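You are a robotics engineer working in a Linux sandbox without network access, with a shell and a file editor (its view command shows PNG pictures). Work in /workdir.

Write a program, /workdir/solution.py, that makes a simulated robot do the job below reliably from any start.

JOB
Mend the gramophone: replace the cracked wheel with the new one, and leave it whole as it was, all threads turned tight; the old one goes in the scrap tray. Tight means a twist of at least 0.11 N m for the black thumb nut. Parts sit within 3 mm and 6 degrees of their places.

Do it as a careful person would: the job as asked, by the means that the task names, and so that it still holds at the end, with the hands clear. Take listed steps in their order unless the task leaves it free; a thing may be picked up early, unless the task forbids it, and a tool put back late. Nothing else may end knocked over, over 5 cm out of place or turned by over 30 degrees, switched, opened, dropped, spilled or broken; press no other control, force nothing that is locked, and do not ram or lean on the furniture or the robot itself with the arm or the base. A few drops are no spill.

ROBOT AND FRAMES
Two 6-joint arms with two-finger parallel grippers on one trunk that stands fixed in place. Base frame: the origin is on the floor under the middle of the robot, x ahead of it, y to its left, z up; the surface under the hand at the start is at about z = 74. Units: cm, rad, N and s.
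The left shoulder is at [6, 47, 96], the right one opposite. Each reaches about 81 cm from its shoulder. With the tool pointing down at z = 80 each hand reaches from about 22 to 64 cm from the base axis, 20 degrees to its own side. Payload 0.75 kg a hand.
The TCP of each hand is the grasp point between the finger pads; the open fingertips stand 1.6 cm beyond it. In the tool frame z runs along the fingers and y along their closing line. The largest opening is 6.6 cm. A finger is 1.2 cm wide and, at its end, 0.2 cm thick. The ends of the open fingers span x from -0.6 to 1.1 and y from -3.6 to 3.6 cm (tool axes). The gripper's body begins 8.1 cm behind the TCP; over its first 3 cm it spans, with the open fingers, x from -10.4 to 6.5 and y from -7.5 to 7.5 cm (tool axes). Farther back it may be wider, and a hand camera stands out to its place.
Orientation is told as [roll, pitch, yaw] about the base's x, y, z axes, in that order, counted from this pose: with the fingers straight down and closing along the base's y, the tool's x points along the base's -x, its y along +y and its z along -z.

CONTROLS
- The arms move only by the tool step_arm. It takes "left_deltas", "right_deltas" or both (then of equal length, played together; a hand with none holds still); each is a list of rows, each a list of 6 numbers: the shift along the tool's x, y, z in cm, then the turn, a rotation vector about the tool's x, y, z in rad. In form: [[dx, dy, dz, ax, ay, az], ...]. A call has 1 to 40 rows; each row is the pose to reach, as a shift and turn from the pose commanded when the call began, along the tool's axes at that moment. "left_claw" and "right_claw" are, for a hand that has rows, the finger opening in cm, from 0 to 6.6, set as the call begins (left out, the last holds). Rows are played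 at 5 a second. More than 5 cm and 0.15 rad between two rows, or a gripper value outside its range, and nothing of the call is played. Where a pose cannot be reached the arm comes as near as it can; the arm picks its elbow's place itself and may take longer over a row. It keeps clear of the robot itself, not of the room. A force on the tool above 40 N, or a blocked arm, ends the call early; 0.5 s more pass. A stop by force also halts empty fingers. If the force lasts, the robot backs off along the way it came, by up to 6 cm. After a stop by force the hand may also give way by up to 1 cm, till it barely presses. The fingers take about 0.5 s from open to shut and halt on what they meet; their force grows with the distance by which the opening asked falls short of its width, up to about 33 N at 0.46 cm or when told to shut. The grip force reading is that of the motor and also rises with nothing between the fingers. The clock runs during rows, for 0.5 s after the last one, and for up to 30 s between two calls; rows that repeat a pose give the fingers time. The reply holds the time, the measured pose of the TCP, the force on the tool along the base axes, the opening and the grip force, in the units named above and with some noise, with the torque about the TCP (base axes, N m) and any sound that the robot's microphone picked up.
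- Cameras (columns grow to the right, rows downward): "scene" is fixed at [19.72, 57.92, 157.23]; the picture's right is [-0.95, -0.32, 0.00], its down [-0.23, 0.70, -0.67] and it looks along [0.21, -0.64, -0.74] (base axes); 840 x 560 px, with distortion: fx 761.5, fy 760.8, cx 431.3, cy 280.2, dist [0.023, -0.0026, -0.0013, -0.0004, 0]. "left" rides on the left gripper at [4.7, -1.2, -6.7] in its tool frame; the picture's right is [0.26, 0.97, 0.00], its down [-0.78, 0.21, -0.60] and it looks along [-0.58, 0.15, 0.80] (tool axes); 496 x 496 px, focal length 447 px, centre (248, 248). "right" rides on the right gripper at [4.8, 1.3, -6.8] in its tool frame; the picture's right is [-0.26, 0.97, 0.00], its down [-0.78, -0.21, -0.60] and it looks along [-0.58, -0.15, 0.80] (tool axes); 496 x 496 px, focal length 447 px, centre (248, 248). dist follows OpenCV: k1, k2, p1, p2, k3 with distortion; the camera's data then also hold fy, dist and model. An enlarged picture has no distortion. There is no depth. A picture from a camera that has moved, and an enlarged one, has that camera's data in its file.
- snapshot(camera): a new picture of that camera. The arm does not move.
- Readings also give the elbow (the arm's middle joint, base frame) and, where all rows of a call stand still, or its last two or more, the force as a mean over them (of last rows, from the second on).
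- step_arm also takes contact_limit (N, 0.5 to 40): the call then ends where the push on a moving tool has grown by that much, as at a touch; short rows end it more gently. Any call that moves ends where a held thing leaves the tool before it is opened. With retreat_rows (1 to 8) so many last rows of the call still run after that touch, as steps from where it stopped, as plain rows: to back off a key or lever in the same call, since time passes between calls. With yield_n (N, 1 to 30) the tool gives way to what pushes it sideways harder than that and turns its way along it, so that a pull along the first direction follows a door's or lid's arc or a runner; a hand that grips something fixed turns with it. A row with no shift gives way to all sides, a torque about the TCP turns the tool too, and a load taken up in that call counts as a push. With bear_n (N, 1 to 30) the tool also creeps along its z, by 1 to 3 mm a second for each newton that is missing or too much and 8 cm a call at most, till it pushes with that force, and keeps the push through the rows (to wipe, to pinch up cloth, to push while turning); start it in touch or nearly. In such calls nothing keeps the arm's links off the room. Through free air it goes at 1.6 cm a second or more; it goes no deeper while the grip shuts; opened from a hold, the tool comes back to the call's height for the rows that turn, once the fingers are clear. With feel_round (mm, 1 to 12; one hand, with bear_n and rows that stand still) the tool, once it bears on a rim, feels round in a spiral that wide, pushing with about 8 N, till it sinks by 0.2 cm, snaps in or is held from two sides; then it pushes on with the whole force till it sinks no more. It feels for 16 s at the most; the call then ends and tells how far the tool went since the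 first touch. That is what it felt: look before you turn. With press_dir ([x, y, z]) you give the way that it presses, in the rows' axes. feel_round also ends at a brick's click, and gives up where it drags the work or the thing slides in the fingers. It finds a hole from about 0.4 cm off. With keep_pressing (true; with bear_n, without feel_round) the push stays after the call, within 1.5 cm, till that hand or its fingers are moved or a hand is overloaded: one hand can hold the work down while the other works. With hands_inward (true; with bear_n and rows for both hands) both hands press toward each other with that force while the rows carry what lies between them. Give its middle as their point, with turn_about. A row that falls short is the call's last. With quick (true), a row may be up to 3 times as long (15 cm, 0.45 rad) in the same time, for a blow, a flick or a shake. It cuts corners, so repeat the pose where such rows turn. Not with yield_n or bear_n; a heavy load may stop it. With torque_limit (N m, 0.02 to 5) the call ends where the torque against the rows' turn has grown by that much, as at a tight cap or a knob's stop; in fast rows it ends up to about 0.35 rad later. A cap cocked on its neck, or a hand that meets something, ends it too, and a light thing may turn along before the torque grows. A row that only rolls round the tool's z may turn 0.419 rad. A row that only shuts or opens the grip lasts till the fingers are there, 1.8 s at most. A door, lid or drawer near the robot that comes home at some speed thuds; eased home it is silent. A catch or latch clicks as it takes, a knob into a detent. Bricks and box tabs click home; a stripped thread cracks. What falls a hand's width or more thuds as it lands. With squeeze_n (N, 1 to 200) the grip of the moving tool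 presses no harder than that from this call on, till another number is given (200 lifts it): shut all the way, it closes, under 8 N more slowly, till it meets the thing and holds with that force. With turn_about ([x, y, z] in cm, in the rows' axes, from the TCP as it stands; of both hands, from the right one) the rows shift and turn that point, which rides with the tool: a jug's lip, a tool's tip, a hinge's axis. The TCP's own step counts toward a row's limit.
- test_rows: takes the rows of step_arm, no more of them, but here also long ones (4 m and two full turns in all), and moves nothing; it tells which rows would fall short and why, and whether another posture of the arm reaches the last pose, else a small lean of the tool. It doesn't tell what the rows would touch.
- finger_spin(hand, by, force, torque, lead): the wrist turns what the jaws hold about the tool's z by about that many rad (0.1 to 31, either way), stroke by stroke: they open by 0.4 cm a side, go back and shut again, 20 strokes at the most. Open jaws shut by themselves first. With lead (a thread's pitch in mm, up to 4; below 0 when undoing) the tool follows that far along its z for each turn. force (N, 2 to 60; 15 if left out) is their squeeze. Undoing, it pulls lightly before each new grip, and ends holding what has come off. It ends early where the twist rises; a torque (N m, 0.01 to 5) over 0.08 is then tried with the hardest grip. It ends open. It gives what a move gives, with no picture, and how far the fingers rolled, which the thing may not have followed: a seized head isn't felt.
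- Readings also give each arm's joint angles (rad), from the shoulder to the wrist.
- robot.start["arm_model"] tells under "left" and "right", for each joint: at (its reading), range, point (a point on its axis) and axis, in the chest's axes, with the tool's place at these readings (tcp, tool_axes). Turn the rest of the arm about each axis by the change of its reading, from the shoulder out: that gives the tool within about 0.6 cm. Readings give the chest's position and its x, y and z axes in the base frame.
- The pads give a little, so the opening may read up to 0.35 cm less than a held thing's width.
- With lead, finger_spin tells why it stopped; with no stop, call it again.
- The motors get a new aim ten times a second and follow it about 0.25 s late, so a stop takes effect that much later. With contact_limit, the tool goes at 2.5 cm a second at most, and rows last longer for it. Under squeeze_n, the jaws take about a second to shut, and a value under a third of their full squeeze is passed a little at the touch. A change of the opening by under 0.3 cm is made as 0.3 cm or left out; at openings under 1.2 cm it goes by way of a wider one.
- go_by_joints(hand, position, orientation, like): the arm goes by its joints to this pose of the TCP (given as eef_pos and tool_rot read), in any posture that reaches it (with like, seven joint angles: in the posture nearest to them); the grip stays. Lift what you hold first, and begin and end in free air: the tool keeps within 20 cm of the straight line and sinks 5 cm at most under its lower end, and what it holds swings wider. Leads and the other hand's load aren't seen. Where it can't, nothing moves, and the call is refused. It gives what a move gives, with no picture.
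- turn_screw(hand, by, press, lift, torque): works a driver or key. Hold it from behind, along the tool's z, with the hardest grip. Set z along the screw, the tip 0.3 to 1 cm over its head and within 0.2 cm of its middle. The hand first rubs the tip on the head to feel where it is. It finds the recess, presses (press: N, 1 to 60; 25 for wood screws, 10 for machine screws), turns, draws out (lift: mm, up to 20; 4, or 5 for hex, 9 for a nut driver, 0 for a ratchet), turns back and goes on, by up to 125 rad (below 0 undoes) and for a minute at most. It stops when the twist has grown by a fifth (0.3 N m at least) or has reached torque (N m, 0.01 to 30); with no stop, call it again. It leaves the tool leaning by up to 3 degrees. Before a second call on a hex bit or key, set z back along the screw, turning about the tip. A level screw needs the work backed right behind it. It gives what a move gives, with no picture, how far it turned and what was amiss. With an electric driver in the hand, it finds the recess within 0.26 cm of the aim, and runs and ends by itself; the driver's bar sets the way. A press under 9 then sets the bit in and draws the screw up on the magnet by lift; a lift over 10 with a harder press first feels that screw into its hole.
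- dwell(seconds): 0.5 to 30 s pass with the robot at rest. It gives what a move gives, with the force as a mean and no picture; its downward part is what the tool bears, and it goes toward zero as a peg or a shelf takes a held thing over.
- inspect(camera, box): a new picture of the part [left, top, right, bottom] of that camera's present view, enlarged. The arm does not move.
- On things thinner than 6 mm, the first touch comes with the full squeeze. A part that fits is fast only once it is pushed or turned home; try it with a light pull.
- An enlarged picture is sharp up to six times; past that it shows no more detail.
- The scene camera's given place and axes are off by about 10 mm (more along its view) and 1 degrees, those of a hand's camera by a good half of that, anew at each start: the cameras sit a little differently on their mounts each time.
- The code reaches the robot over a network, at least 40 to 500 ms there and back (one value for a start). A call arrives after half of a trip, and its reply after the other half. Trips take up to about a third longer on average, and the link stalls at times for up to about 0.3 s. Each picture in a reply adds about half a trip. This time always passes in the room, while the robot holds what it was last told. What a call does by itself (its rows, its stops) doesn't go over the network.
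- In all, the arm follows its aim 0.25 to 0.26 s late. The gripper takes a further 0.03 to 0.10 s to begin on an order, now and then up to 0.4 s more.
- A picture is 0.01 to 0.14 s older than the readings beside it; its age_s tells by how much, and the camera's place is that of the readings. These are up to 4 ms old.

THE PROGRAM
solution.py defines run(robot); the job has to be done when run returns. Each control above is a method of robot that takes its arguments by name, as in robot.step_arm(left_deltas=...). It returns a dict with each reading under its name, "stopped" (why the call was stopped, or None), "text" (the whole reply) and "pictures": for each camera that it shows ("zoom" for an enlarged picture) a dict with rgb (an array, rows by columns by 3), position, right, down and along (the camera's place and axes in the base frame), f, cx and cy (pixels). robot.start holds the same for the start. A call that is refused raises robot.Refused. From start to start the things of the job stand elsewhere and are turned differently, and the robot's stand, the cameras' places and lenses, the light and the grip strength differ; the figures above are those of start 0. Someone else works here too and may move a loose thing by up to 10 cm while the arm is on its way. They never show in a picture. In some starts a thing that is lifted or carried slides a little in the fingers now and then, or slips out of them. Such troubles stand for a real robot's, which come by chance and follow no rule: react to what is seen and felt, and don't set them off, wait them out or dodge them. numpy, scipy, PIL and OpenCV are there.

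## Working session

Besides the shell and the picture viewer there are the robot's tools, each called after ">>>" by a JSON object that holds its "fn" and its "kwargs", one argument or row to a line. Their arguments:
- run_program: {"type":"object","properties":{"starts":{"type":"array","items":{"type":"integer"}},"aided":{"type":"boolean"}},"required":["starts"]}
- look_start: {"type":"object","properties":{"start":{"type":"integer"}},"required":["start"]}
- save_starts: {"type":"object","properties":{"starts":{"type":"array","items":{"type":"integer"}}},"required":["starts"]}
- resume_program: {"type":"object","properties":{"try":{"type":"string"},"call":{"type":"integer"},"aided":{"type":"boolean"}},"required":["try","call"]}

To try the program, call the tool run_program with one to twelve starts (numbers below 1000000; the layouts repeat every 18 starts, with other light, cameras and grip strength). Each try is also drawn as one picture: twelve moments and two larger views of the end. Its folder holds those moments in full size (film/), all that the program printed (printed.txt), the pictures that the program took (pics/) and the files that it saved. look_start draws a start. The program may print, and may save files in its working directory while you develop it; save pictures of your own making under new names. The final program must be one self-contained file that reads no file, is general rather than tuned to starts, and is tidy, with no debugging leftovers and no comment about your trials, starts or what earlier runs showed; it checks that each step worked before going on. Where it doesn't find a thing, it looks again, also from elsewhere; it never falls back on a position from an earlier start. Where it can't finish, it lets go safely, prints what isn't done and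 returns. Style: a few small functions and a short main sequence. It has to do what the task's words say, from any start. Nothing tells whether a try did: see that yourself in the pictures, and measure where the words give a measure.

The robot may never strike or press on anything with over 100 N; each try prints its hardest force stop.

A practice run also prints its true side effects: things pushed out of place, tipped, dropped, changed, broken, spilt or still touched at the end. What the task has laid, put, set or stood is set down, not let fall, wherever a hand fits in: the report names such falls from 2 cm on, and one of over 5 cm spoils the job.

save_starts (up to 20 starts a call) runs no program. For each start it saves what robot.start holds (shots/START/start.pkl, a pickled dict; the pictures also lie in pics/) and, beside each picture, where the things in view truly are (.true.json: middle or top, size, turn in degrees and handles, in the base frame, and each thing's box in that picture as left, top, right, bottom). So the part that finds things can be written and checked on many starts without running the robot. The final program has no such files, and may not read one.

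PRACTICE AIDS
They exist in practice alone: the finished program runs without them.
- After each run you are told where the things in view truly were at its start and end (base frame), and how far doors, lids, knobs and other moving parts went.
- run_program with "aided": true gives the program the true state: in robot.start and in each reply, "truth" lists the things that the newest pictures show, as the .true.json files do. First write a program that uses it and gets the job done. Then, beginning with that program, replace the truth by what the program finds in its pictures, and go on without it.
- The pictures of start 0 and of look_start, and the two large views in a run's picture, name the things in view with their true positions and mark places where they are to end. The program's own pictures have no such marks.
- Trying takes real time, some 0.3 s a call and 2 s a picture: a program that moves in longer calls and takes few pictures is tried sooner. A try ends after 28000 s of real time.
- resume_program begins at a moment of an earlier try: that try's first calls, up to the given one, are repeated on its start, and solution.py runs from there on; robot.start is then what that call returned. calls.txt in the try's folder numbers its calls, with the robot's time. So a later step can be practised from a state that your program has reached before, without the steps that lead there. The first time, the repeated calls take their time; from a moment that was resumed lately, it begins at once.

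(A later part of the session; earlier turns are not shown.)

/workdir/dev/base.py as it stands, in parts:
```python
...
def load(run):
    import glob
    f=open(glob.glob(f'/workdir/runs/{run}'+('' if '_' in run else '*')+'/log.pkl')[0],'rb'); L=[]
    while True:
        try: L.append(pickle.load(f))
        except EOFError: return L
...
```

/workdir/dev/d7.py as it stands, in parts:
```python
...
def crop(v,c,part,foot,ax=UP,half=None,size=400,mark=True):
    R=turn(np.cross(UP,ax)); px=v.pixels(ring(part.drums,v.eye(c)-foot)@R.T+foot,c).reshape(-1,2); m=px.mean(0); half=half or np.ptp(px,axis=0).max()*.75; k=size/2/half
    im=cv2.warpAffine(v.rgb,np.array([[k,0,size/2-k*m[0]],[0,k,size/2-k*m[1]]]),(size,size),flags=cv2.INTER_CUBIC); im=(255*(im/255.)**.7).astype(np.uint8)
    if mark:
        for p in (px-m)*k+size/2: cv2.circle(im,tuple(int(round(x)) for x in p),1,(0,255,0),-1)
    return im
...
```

```bash
cd /workdir; cat solution.py | sed -n 430,860p
```

```text
FINGER_LOOK = {"left": np.array([-12, 22, 17.5]), "right": np.array([-14, -36, 17.5])}
# Where each hand waits, out of the other's way.
ASIDE = {"left": np.array([-12, 22, 17.5]), "right": np.array([-14, -44, 17.5])}


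def step_aside(hand):
    hand.travel(ASIDE[hand.side], facing(0))


def calibrate(hand, rough):
    """Learn where a hand and its camera truly are, from pictures of its own fingers and of the gramophone."""
    hand.calibration = rough.copy()
    hand.travel(FINGER_LOOK[hand.side], facing(0), claw=5.0)
    wide = hand.look()
    hand.claw(3.5)
    evidence, views = [(finger_misfit, wide), (finger_misfit, hand.look()), (height_misfit, wide)], []
    rough_camera(wide, hand.calibration)
    hand.calibration = fit(evidence, hand.calibration, rough, CALIBRATION_SPREAD)
    for *place, yaw in DECK_LOOKS[hand.side]:
        hand.move(place, facing(yaw), claw=OPEN)
        views.append(hand.look())
        if len(views) == 1:
            rough_deck(views[0], hand.calibration)
        evidence.append((deck_misfit, views[-1]))
        hand.calibration = fit(evidence, hand.calibration, rough, CALIBRATION_SPREAD)
        require(deck_fits(views, hand.calibration), "the gramophone is not to be made out")
    step_aside(hand)


def choose_parkings(right):
    """Parts wait left of the case; the wheels change hands in front of it, where both arms reach."""
    front = -15.2
    handover = front, right.shoulder[1] + min(52, np.sqrt(max(58 ** 2 - (front - right.shoulder[0]) ** 2, 0)))
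    for part, parking in zip(PARTS, ((-12.5, 31), (-12.5, 24.5), (2, 22.5), (-13.5, 18), handover, handover)):
        part.place, part.parking = part.seat, np.r_[parking, 0]
    NEW.place = np.array(SEARCH["right"][0])


def survey(left, right, lookouts):
    """Find the gramophone, roughly from the next lookout high over the table and then exactly with each hand."""
    for hand, lookout in (right, [28, -26, 105]), (left, next(lookouts)):
        hand.calibration = np.zeros(len(CALIBRATION_SPREAD))
        hand.move(lookout, facing(0), claw=OPEN)
    rough = left.calibration.copy()
    rough[ORIGIN] = left.place[0] + 19, left.place[1] + 1, TABLE_HEIGHT
    rough_deck(left.look(), rough)
    calibrate(left, rough)
    rough[[0, 1, YAW]] = left.calibration[[0, 1, YAW]]
    calibrate(right, rough)
    choose_parkings(right)


def shift_frame(hand, calibration):
    """Let both hands' work frame follow the gramophone, while the places on the table stay where they are."""
    change = calibration - hand.calibration
    shift, swing = change[ORIGIN] @ turn(calibration[YAW] * UP), turn(change[YAW] * UP)
    for part in PARTS:
        part.parking = part.parking @ swing - shift
        if part.place[2] < 3:
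            part.place = part.place @ swing - shift
    hand.calibration, hand.other.calibration = calibration, hand.other.calibration + change


def locate_gramophone(hand):
    """Look where the gramophone stands now, and return that view."""
    only_on_the_table = np.r_[5, 5, 1e-6, 0.3, [1e-6] * 12]
    for *place, yaw in DECK_LOOKS[hand.side][-1], DECK_LOOKS[hand.side][0]:
        hand.travel(place, facing(yaw), claw=OPEN)
        view, guess = hand.look(), hand.calibration.copy()
        for _ in range(2):
            calibration = fit([(deck_misfit, view)], guess, guess, only_on_the_table)
            if deck_fits([view], calibration):
                shift_frame(hand, calibration)
                return view
            rough_deck(view, guess)
    raise Trouble("the gramophone is not to be made out")


def on_pin(hand, part):
    """Look whether a part is in its place in the gramophone."""
    view = locate_gramophone(hand)
    return spot(view, hand.calibration, part, part.seat + 0.15 * UP, 0.3, 0.55)[2] > 0.3


def gap_to_case(place):
    return np.linalg.norm((np.clip(place, DECK.min(0), DECK.max(0)) - place)[:2])


def floor_under(part, foot):
    """The height of what a loose part would lie on: the table, the deck, or the platter or wheel on the deck."""
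    tops = [disc.place[2] + disc.drums[0][2] for disc in (PLATTER, OLD, NEW) if disc is not part
            and disc.place[2] > 3 and np.linalg.norm((foot - disc.place)[:2]) < disc.drums[0][0] + 0.6]
    return max(tops, default=DECK[0, 2] if gap_to_case(foot) < 0.5 else 0)


def look_for(hand, part, near, reach, yaw=0.0):
    """A part's foot and axis, seen from afar for a wide reach and else from close by; None if it is not there."""
    back, height = (6, 21) if part is PLATTER else (6, 17) if reach > 2 else (2, 7)
    if hand.distance(near) > REACH:
        back, yaw = back + hand.distance(near) - REACH, hand.heading(near)
    place = near + facing(yaw) @ [back, 0, -height]
    place[0] = max(place[0], hand.shoulder[0] + 13.5)  # clear of the robot's body
    (hand.travel if reach > 2 else hand.move)(place, facing(yaw), claw=OPEN)
    if hand.side == "left" and np.linalg.norm(near - part.parking) < 1.5:  # the hand has felt the table there
        rise, tilt = 0.04 * part.width, 0.0
    else:  # a wheel may lie on the spares board or lean on its edge
        rise, tilt = (0.7, 0.4) if part in (OLD, NEW) else (0.5, 0.0)
    foot, axis, match = spot(hand.look(), hand.calibration, part, near, reach, rise, tilt)
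    return (foot, axis) if match > 0.4 and abs(near[2] - floor_under(part, foot)) < 1 else None


def grip_yaw(part, foot, axis):
    """The hand faces a part's tilt or what stands next to it, so that the fingers come down where there is room."""
    neighbours = [other.place - foot for other in PARTS if other is not part
                  and np.linalg.norm(other.place - foot) < other.drums[0][0] + part.width / 2 + 2.7]
    if axis[2] < 0.988:
        ahead = axis
    elif foot[2] > 3:
        ahead = part.seat - foot
    elif abs(foot[0]) < 12.5 and gap_to_case(foot) < (5 if neighbours else 8.7):
        ahead = (0, 1) if abs(foot[1] - DECK[:, 1].mean()) > 12.8 else (1, 0)
    else:
        ahead = neighbours[0] if neighbours else (1, 0)
    return (np.arctan2(ahead[1], ahead[0]) + 2.1) % np.pi - 2.1


def find(hand, part):
    """Look for a loose part where it was, then farther and farther off; return its foot and the yaw to grip it at."""
    patches = np.vstack([part.place * [1, 1, 0] + AROUND, SEARCH[hand.side]])
    for near in part.place, *sorted(patches, key=lambda patch: np.linalg.norm((patch - part.place)[:2])):
        rough = look_for(hand, part, near, 12)
        exact = rough and look_for(hand, part, np.r_[rough[0][:2], near[2]], 1.5, grip_yaw(part, *rough))
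        if exact:
            foot, axis = exact
            part.place = np.r_[foot[:2], near[2]]
            return foot + (axis - UP) / 2, grip_yaw(part, foot, axis)
    raise Trouble(f"the {part.name} is not to be seen")


def find_tray(hand):
    """The middle of the scrap tray's floor, and a view in which the fingers do not hide it."""
    place, sight = np.array([-10.0, -28, 24]), np.array([15.5, 0, -23.6])
    for _ in range(5):
        hand.travel(place, facing(0), claw=OPEN)
        view = hand.look()
        tray = spot_tray(view, hand.calibration)
        if tray is not None and all(abs(tray - hand.place - sight) < [6, 2.5, 6]):
            return tray, view
        place = place + [-3, -4, 3] if tray is None else tray - sight
    raise Trouble("the scrap tray is not to be seen")


# Handling parts


def grip(hand, part, foot, yaw, lean=0.0):
    """Shut the fingers on a part and check their opening."""
    axes = facing(yaw, lean)
    goal = foot + (part.grip - FINGERTIP) * UP - axes @ [0.2 + lean, 0, FINGERTIP]
    hand.settle(goal + 2.3 * UP, axes, 0.35, claw=min(OPEN, part.width + 1.6))
    hand.settle(goal, axes, 0.16, speed=1.5)
    require(hand.place[2] < goal[2] + 0.5, f"the fingers do not get down beside the {part.name}")
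    hand.claw(0)
    hand.hold, hand.lean = (foot - hand.place) @ hand.axes * [1, 0, 1], lean
    require(abs(hand.posture.width - part.width) < 0.25, f"the fingers missed the {part.name}")


def set_down(hand, foot):
    """Carry the held part to a place, lower it till it stands and let go."""
    part, axes = hand.load, facing(0, hand.lean)
    goal = foot - axes @ hand.hold
    hand.travel(goal + 1.5 * UP, axes)
    hand.settle(goal + 1.0 * UP, axes, 0.6)
    hand.lower(goal[2] - 0.6)
    part.place = hand.place + hand.axes @ hand.hold
    hand.release()


def grip_lean(hand, part, foot, wanted=0.0):
    """The wanted lean, unless the hand has to lean away from the robot's body or the case's wall, or to reach far."""
    if foot[0] < hand.shoulder[0] + 18.5 + 6 * wanted:
        return -0.25
    at_wall = foot[2] < 3 and gap_to_case(foot) < 4 - part.width / 3
    return 0.4 if at_wall or hand.distance(foot) > REACH else wanted


def fetch(hand, part):
    """Find a loose part and bring it to its parking."""
    foot, yaw = find(hand, part)
    grip(hand, part, foot, yaw, grip_lean(hand, part, foot))
    hand.load = part
    set_down(hand, part.parking)
    if hand.side == "right":  # the height that it felt does not hold for the left hand
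        part.place[2] = 0
    step_aside(hand)


def pick_up(hand, part, lean=0.0):
    """Find a loose part and take hold of it; from an awkward place the hand that reaches it fetches it first."""
    foot, yaw = find(hand, part)
    helper = hand.other if hand.distance(foot) > max(REACH, hand.other.distance(foot)) else hand
    if helper is not hand or grip_lean(hand, part, foot, lean) != lean:
        step_aside(hand)
        fetch(helper, part)
        foot, yaw = find(hand, part)
    grip(hand, part, foot, yaw, lean)
    hand.load = part


def put_on(hand):
    """Lower the held part over its pin, feeling round wider and wider while it does not sink."""
    part, axes = hand.load, facing(hand.load.yaw)
    home = part.seat - axes @ hand.hold
    touch = home + (part.entry - part.seat[2]) * UP
    bottom, widest = (touch[2] - 0.15, 0.7) if part is NUT else (home[2] + 0.35, 1.1)
    hand.travel(touch + 1.5 * UP, axes)
    hand.settle(touch + 0.3 * UP, axes, 0.13, speed=1)
    circle, lowest, off_motor_shaft = 0.4, touch, [0, 0.2 * (part is NEW), 0]
    while circle < widest and hand.place[2] > bottom:
        height = max(hand.place[2] - 0.9 * (hand.push < 3), bottom - 0.35)
        hand.move(np.r_[lowest[:2], height], axes, speed=0.4, circle=circle)
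        if hand.place[2] < lowest[2] - 0.35:
            circle, lowest = 0.25, hand.place + off_motor_shaft
        else:
            circle += 0.2
    require(part is NUT or hand.place[2] < (3 * bottom + touch[2]) / 4, f"the {part.name} does not go onto its pin")


# The thumb nut

STROKE = 5.7  # rad that the wrist rolls with one grip
RISE_PER_STROKE = 0.1 * STROKE / (2 * np.pi)
TIGHT = 0.28  # N m as read: the 0.11 that is asked, the wrist's own friction and a margin


def regrip_nut(hand, rise, yaw):
    """Open, roll the wrist round to a yaw counted from the arm's heading, and centre on the nut again."""
    x, y, _ = -hand.axes[:, 0]
    heading = hand.heading(NUT.seat)
    hand.roll((np.arctan2(y, x) - heading + np.pi) % (2 * np.pi) - np.pi - yaw, claw=4.4)
    axes = facing(heading + yaw)
    hand.settle(NUT.seat + rise * UP - axes @ [0.1, 0, NUT.grip], axes, 0.18)


def unscrew(hand):
    """Undo the nut stroke by stroke till a light pull lifts it off."""
    hand.travel(NUT.seat + 4.5 * UP, facing(hand.heading(NUT.seat)), claw=4.4)
    regrip_nut(hand, 2.3, -STROKE / 2)
    for rise in np.minimum(np.arange(12) * RISE_PER_STROKE, 0.65):
        regrip_nut(hand, rise, -STROKE / 2)
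        hand.hold, hand.lean = (NUT.seat + rise * UP - hand.place) @ hand.axes * [1, 0, 1], 0.0
        hand.roll(-STROKE, claw=0)
        require(hand.posture.width > NUT.width - 0.2, "the fingers are off the thumb nut's middle")
        if rise > 0.5 and hand.pull(5, 0.3):
            hand.load = NUT
            hand.move(hand.place + 2 * UP)
            hand.roll(STROKE / 2 + hand.heading(NUT.seat))
            return
    raise Trouble("the thumb nut does not come off")


def start_thread(hand):
    """Give the held nut half a turn on the spindle and try it with a light pull."""
    angle = STROKE / 2 - hand.heading(NUT.seat)
    hand.lower(hand.place[2] - 0.4)
    hand.roll(angle, step=0.22, torque_limit=0.15)
    if hand.pull(5, 0.3):
        hand.roll(-angle)
        raise Trouble("the thread did not take")
    hand.load = None


def tighten(hand):
    """Turn the nut on in small steps and tell whether it became tight."""
    regrip_nut(hand, 0, 0)
    for _ in range(16):
        hand.roll(0.05, claw=0)
        if hand.twist > 1.25 * TIGHT:
            break
    return hand.twist > TIGHT


def screw_down(hand):
    """Do the nut up stroke by stroke till the twist rises, and tighten it."""
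    for rise in np.maximum(0.6 - np.arange(12) * RISE_PER_STROKE, 0):
        regrip_nut(hand, rise, STROKE / 2)
        hand.roll(STROKE, claw=0, step=0.22, torque_limit=0.15)
        require(hand.posture.width > NUT.width - 0.2, "the fingers are off the thumb nut's middle")
        if hand.stopped and tighten(hand):
            print(f"The thumb nut is tight: the wrist reads {hand.twist} N m.")
            hand.release()
            return
    raise Trouble("the thumb nut does not get tight")


# The wheel's cap


def pull_cap(hand):
    """Pull the gripped cap off its stud while the other hand holds the gramophone down."""
    helper, corner = hand.other, np.array([-8.3, -7.0, 7.0])
    lean = np.interp(helper.distance(corner), [58, 70], [0.6, 0.8])  # keeps the wrist bent
    axes = facing(helper.heading(corner), lean) @ turn(-np.pi / 2 * UP)
    ready = corner + 2 * UP - 15 * axes[:, 2]
    helper.move(ready, axes, claw=0)
    helper.settle(corner + 1.5 * UP, axes, 0.3)
    helper.move(corner, axes, speed=0.7)
    depth = 0
    while helper.push < 20 and depth < 6:
        helper.press(1.0)
        depth += 1
    came_off = helper.push > 10 and hand.pull(34, 0.8)
    helper.press(-depth - 1)
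    helper.move(ready, axes)
    helper.move(ASIDE[helper.side], facing(0), claw=OPEN)
    require(came_off and hand.posture.width > CAP.width / 2, "the cap does not come off")


def press_cap(hand):
    """Press the cap home with the shut fingertips; if no snap is heard, try it with a light pull."""
    axes = facing(CAP.yaw)
    top = CAP.seat + 1.45 * UP - axes @ [0.32, 0, FINGERTIP]
    hand.claw(0)
    hand.settle(top + 0.4 * UP, axes, 0.13, speed=1)
    hand.move(top - 0.3 * UP, axes, speed=0.4)
    depth = 0
    while hand.push < 31 and depth < 5 and "snap" not in hand.heard:
        hand.press(0.6)
        depth += 0.6
    hand.press(-depth - 1)
    hand.move(hand.place + 3 * UP, axes)
    if "snap" not in hand.heard:
        grip(hand, CAP, CAP.seat, CAP.yaw)
        hand.load = CAP if hand.pull(4, 0.3) else None
        require(not hand.load, "the cap does not snap home")
        hand.release()


# The job


def take_off(hand, part):
    """Take a part off the gramophone and put it aside."""
    if not on_pin(hand, part):
        pick_up(hand, part)
    elif part is NUT:
        unscrew(hand)
    else:
        hand.travel(part.seat + (part.grip + 3) * UP, facing(part.yaw))
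        grip(hand, part, part.seat, part.yaw)
        if part is CAP:
            pull_cap(hand)
        hand.load = part
        hand.move(np.r_[hand.place[:2], part.entry + part.grip + 2], speed=1.2)
    set_down(hand, part.parking)


def scrap_old_wheel(hand):
    """Lay the cracked wheel in the scrap tray and see that it lies there."""
    step_aside(hand.other)
    tray, _ = find_tray(hand)
    pick_up(hand, OLD, lean=0.4)  # a leaning hand reaches farther
    set_down(hand, tray)
    tray, view = find_tray(hand)
    require(spot(view, hand.calibration, OLD, tray, 3.5, 0.7)[2] > 0.3, "the cracked wheel is not in the scrap tray")


def mount(hand, part):
    """Put a part in its place in the gramophone and make it fast."""
    if not on_pin(hand, part):
        pick_up(hand, part)
        hand.heard = ""
        put_on(hand)
        if part is NUT:
            start_thread(hand)
        else:
            hand.release()
    elif part in (CAP, NUT):
        hand.travel(part.seat + 6 * UP, facing(part.yaw))
    part.place = part.seat
    if part is CAP and "snap" not in hand.heard:
        press_cap(hand)
    if part is NUT:
        screw_down(hand)
    require(on_pin(hand, part), f"the {part.name} is not in its place")


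def let_go(hand):
    """Put down what a hand carries, open it and take it aside."""
    if hand.load:
        set_down(hand, hand.load.parking)
    elif hand.place[2] < CLEAR - 1:
        hand.release()
    if hand.calibration.any():
        step_aside(hand)


def plan(left, right):
    """The steps of the job in their order, each with its name."""
    left.other, right.other = right, left
    lookouts = cycle([(28, 14, 108), (30, 24, 108), (28, 6, 106), (36, 16, 104)])
    return [("find the gramophone", partial(survey, left, right, lookouts)),
            *((f"take the {p.name} off", partial(take_off, left, p)) for p in (NUT, SPACER, PLATTER, CAP, OLD)),
            ("put the cracked wheel in the scrap tray", partial(scrap_old_wheel, right)),
            ("fetch the new wheel", partial(fetch, right, NEW)),
            *((f"fit the {p.name}", partial(mount, left, p)) for p in (NEW, CAP, PLATTER, SPACER, NUT))]


def succeeds(robot, step, hands=(), tries=4):
    """Try a step till it works, letting go with the hands after each trouble."""
    for _ in range(tries):
        try:
            step()
            return True
        except (Trouble, robot.Refused) as trouble:
            print("Trouble:", trouble)
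            for hand in hands:
                succeeds(robot, partial(let_go, hand), tries=2)
    return False


def run(robot):
    hands = Hand(robot, "left"), Hand(robot, "right")
    steps = plan(*hands) + [("take the hands clear", partial(step_aside, hands[0]))]
    while steps and succeeds(robot, steps[0][1], hands):
        steps.pop(0)
    print("Not done: " + "; ".join(name for name, _ in steps) if steps else "The gramophone is mended.")
```

```bash
cd /workdir; cat dev/mont.py; for s in 7010 7027 7034; do echo $s; ls runs/049_start$s/pics/*.png | tail -18 | xargs -n1 basename | tr '\n' ' '; echo; done; cat runs/049_start7027/printed.txt; cat runs/049_start7027/pics/503_left.json
```

```text
import sys,glob
from PIL import Image, ImageDraw
def mont(fs,out,cols=4,size=496):
    rows=(len(fs)+cols-1)//cols
    im=Image.new('RGB',(size*cols,size*rows))
    for j,f in enumerate(fs):
        a=Image.open(f).convert('RGB') if isinstance(f,str) else Image.fromarray(f)
        s=size/max(a.size); a=a.resize((int(a.size[0]*s),int(a.size[1]*s)),Image.LANCZOS)
        if isinstance(f,str): ImageDraw.Draw(a).text((3,3),f.split('/')[-1],fill=(255,0,255))
        im.paste(a,((j%cols)*size,(j//cols)*size))
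    im.save(out)
if __name__=='__main__':
    mont(sys.argv[4:],sys.argv[1],int(sys.argv[2]),int(sys.argv[3]))
7010
285_left.png 305_left.png 308_left.png 312_left.png 315_left.png 339_left.png 342_left.png 345_left.png 349_left.png 370_left.png 373_left.png 376_left.png 379_left.png 397_left.png 400_left.png 404_left.png 407_left.png 466_left.png 
7027
315_left.png 318_left.png 345_left.png 348_left.png 352_left.png 355_left.png 367_left.png 371_left.png 374_left.png 397_left.png 400_left.png 403_left.png 406_left.png 427_left.png 431_left.png 434_left.png 437_left.png 503_left.png 
7034
331_left.png 334_left.png 365_left.png 368_left.png 371_left.png 374_left.png 396_left.png 399_left.png 403_left.png 406_left.png 426_left.png 429_left.png 432_left.png 435_left.png 474_left.png 477_left.png 481_left.png 545_left.png 
Trouble: the platter slipped out of the fingers
The thumb nut is tight: the wrist reads 0.49 N m.
The gramophone is mended.
{"position": [52.93, 32.78, 106.09], "right": [0.9624, 0.2713, 0.0095], "down": [0.2239, -0.8129, 0.5377], "along": [0.1536, -0.5155, -0.843], "f": 447.1, "cx": 248.0, "cy": 248.0, "age_s": 0.021}
```

View /workdir/runs/049_start7027/film.png

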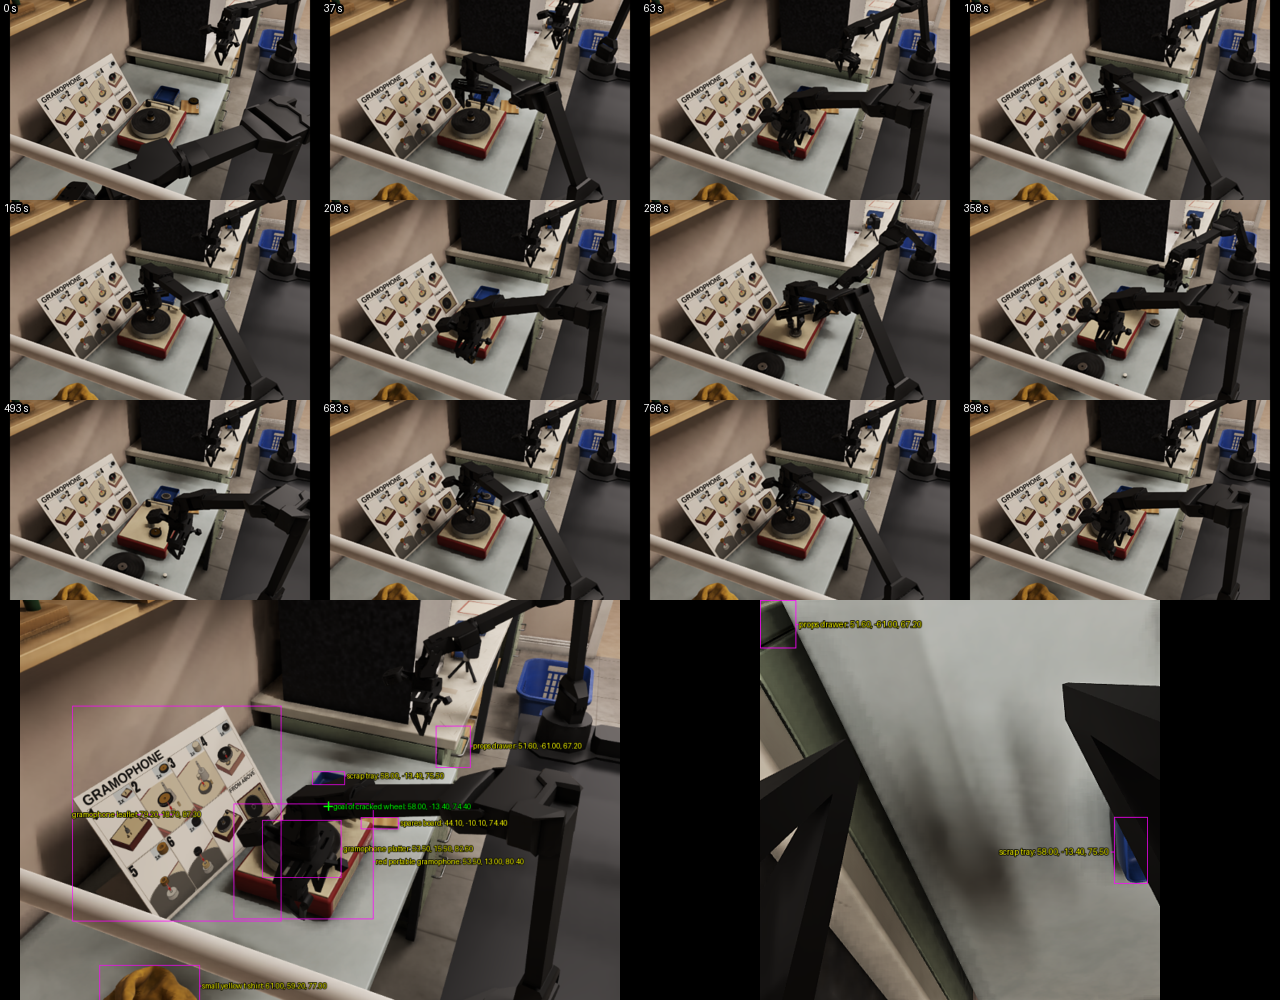

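```bash
cd /workdir; cat > dev/g1.py <<'EOF'
import sys, glob, json, numpy as np
from PIL import Image, ImageDraw
run = sys.argv[1]
dirs = sorted(glob.glob(f'runs/{run}_start*'))
S = 320
A = Image.new('RGB', (4*S, 3*S)); B = Image.new('RGB', (4*S, 3*S))
for j, d in enumerate(dirs):
    fs = sorted(glob.glob(d+'/pics/*_left.png'))
    last = json.load(open(fs[-1][:-3]+'json'))
    same = [f for f in fs if np.linalg.norm(np.subtract(json.load(open(f[:-3]+'json'))['position'], last['position'])) < 2.5]
    dark = [(np.asarray(Image.open(f).convert('L'))[120:300, 150:350] < 70).mean() for f in same]
    open_ = [f for f, k in zip(same, dark) if k < (min(dark)+max(dark))/2]
    for im, f in ((A, open_[-1]), (B, fs[-1])):
        a = Image.open(f).convert('RGB')
        a = a.crop((130, 90, 400, 360)) if im is A else a.crop((50, 20, 430, 400))
        a = a.resize((S, S), Image.LANCZOS)
        ImageDraw.Draw(a).text((3, 3), d.split('start')[-1]+' '+f.split('/')[-1], fill=(255, 0, 255))
        im.paste(a, ((j % 4)*S, (j//4)*S))
A.save(f'pics/check_{run}_open.png'); B.save(f'pics/check_{run}_end.png')
EOF
python dev/g1.py 049
```

```text
(no output)
```

View /workdir/pics/check_049_open.png

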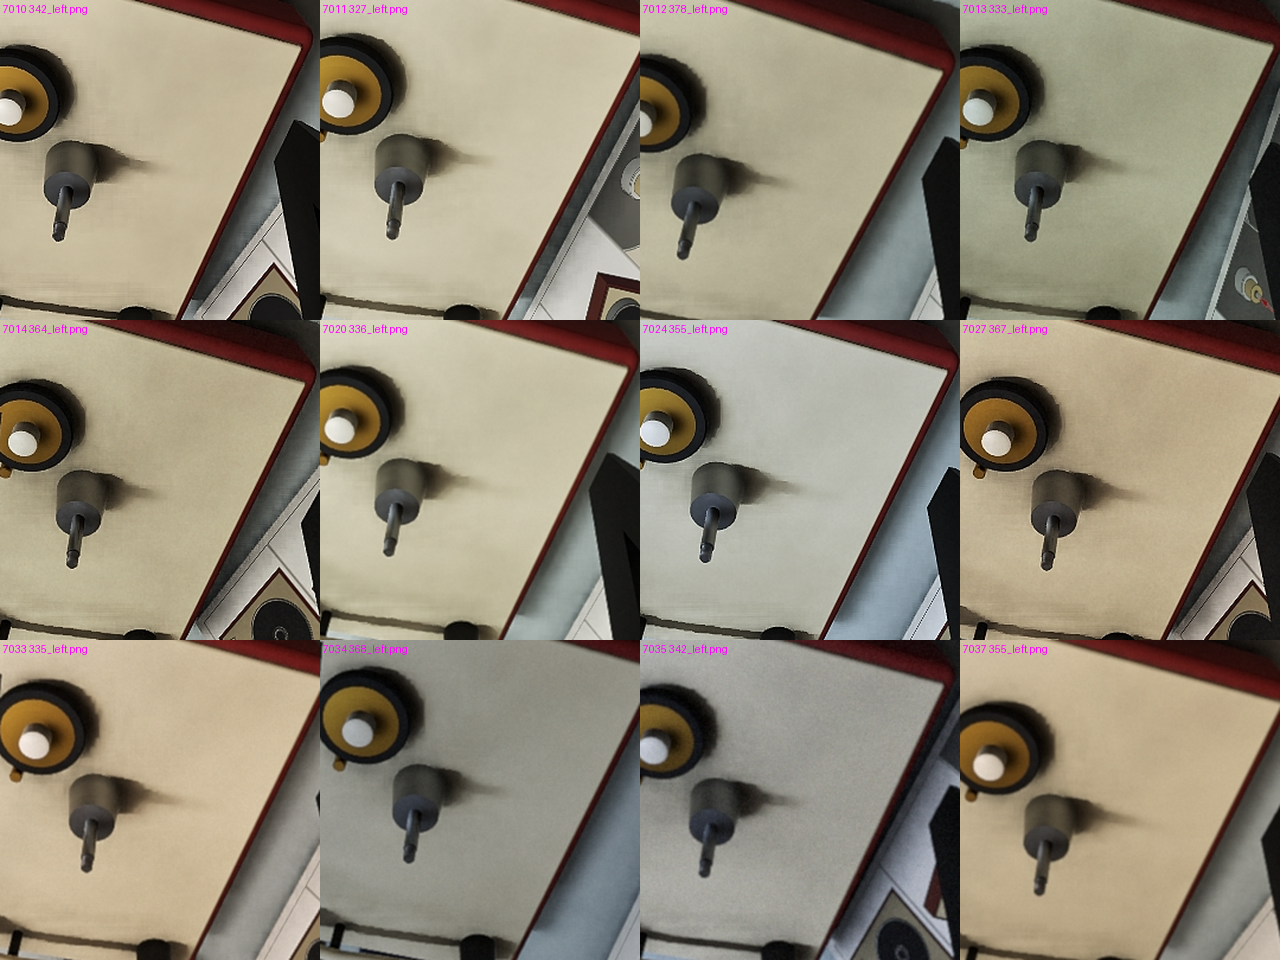

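View /workdir/pics/check_049_end.png

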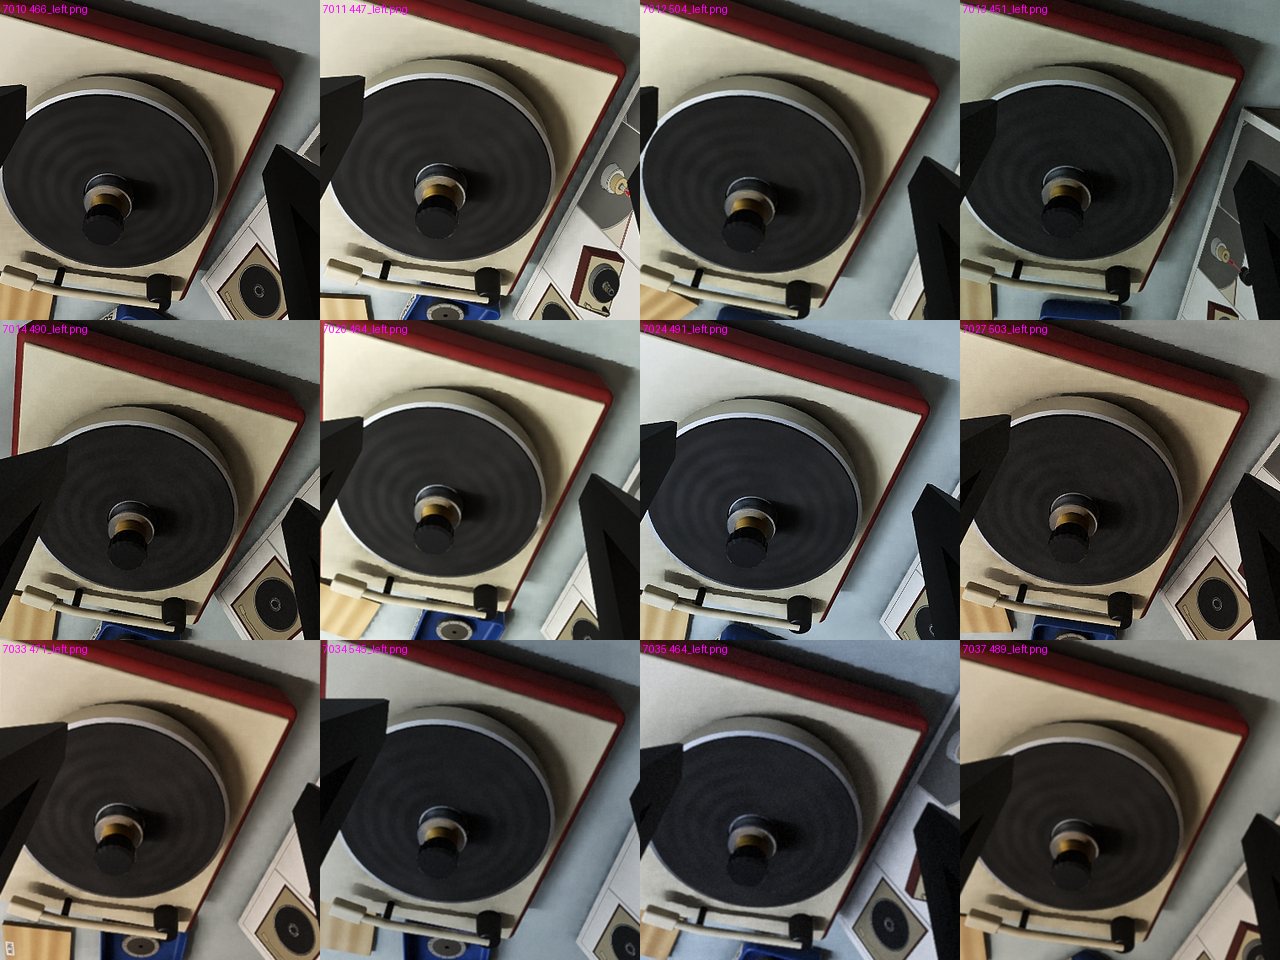

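>>> {"fn": "run_program", "kwargs": {
  "starts": [7005]
}}

```text
start 7005: the program ran to its end; ended at 803 s after 406 calls; force stops 0; side effects: none; picture: runs/050_start7005/film.png
truly, at the start (base frame, cm): new wheel middle [32.2, -5.4, 75.4], turned 93.0 degrees; gramophone platter middle [43.5, 20.5, 82.6], turned -90.0 degrees; brass spacer middle [43.5, 20.5, 85.2], turned -90.0 degrees; black thumb nut middle [43.5, 20.5, 86.7], turned -90.0 degrees; scrap tray inside top [48.3, -7.3, 74.4], turned -106.0 degrees; spares board middle [34.4, -8.1, 74.4], turned -93.0 degrees; scrap tray middle [48.3, -7.3, 75.5], turned -106.0 degrees; red portable gramophone middle [43.5, 18.0, 80.4], turned -90.0 degrees
truly, at the end (base frame, cm): gramophone platter middle [43.3, 20.7, 82.6], turned -90.0 degrees; brass spacer middle [43.4, 20.7, 85.2], turned -91.0 degrees; black thumb nut middle [43.4, 20.6, 86.7], turned -103.0 degrees; cracked wheel middle [48.4, -6.8, 74.9], turned -38.0 degrees; scrap tray inside top [48.4, -7.2, 74.4], turned -106.0 degrees; spares board middle [34.4, -8.2, 74.4], turned -92.0 degrees; scrap tray middle [48.4, -7.2, 75.5], turned -106.0 degrees; red portable gramophone middle [43.4, 18.1, 80.4], turned -90.0 degrees; props drawer middle [41.6, -56.0, 67.2], slid to 0.0 (shut 0.0, open 32.8); gramophone leaflet middle [68.7, 20.1, 87.3], turned -87.0 degrees
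truly, parts that move: props drawer slides from 0 (shut) to 328 (open) mm: 0 at the start, 0 to 0 on the way, 0 at the end
The thumb nut is tight: the wrist reads 0.5 N m.
The gramophone is mended.
```

```bash
cd /workdir; python dev/g1.py 050; python - <<'EOF'
from PIL import Image
a=Image.open('pics/check_050_open.png').crop((0,0,320,320)); b=Image.open('pics/check_050_end.png').crop((0,0,320,320))
import glob
c=Image.open(sorted(glob.glob('runs/050_start7005/film/*.png'))[-1]).convert('RGB'); c=c.resize((480,320))
im=Image.new('RGB',(1120,320)); im.paste(a,(0,0)); im.paste(b,(320,0)); im.paste(c,(640,0)); im.save('pics/check_050_both.png')
EOF
md5sum solution.py runs/046_start5004/solution.py runs/049_start7010/solution.py runs/050_start7005/solution.py
grep -H "Trouble\|Not done" runs/046_*/printed.txt runs/049_*/printed.txt runs/050_*/printed.txt
grep -h "tight" runs/046_*/printed.txt runs/049_*/printed.txt runs/050_*/printed.txt | grep -o "[0-9]\.[0-9]*" | sort -n | sed -n '1p;$p'
grep -n "open(\|truth\|pickle" solution.py
```

```text
940b7301144a8ebe5e53c5631fd9de04  solution.py
940b7301144a8ebe5e53c5631fd9de04  runs/046_start5004/solution.py
940b7301144a8ebe5e53c5631fd9de04  runs/049_start7010/solution.py
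940b7301144a8ebe5e53c5631fd9de04  runs/050_start7005/solution.py
runs/046_start5004/printed.txt:Trouble: the spacer slipped out of the fingers
runs/046_start5018/printed.txt:Trouble: the new wheel slipped out of the fingers
runs/049_start7012/printed.txt:Trouble: the fingers missed the platter
runs/049_start7014/printed.txt:Trouble: the cracked wheel slipped out of the fingers
runs/049_start7027/printed.txt:Trouble: the platter slipped out of the fingers
runs/049_start7034/printed.txt:Trouble: the thread did not take
0.36
0.62
```

View /workdir/pics/check_050_both.png

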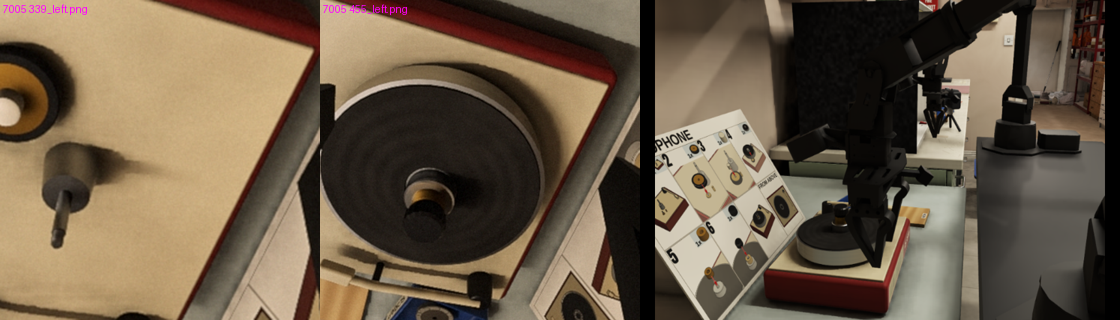

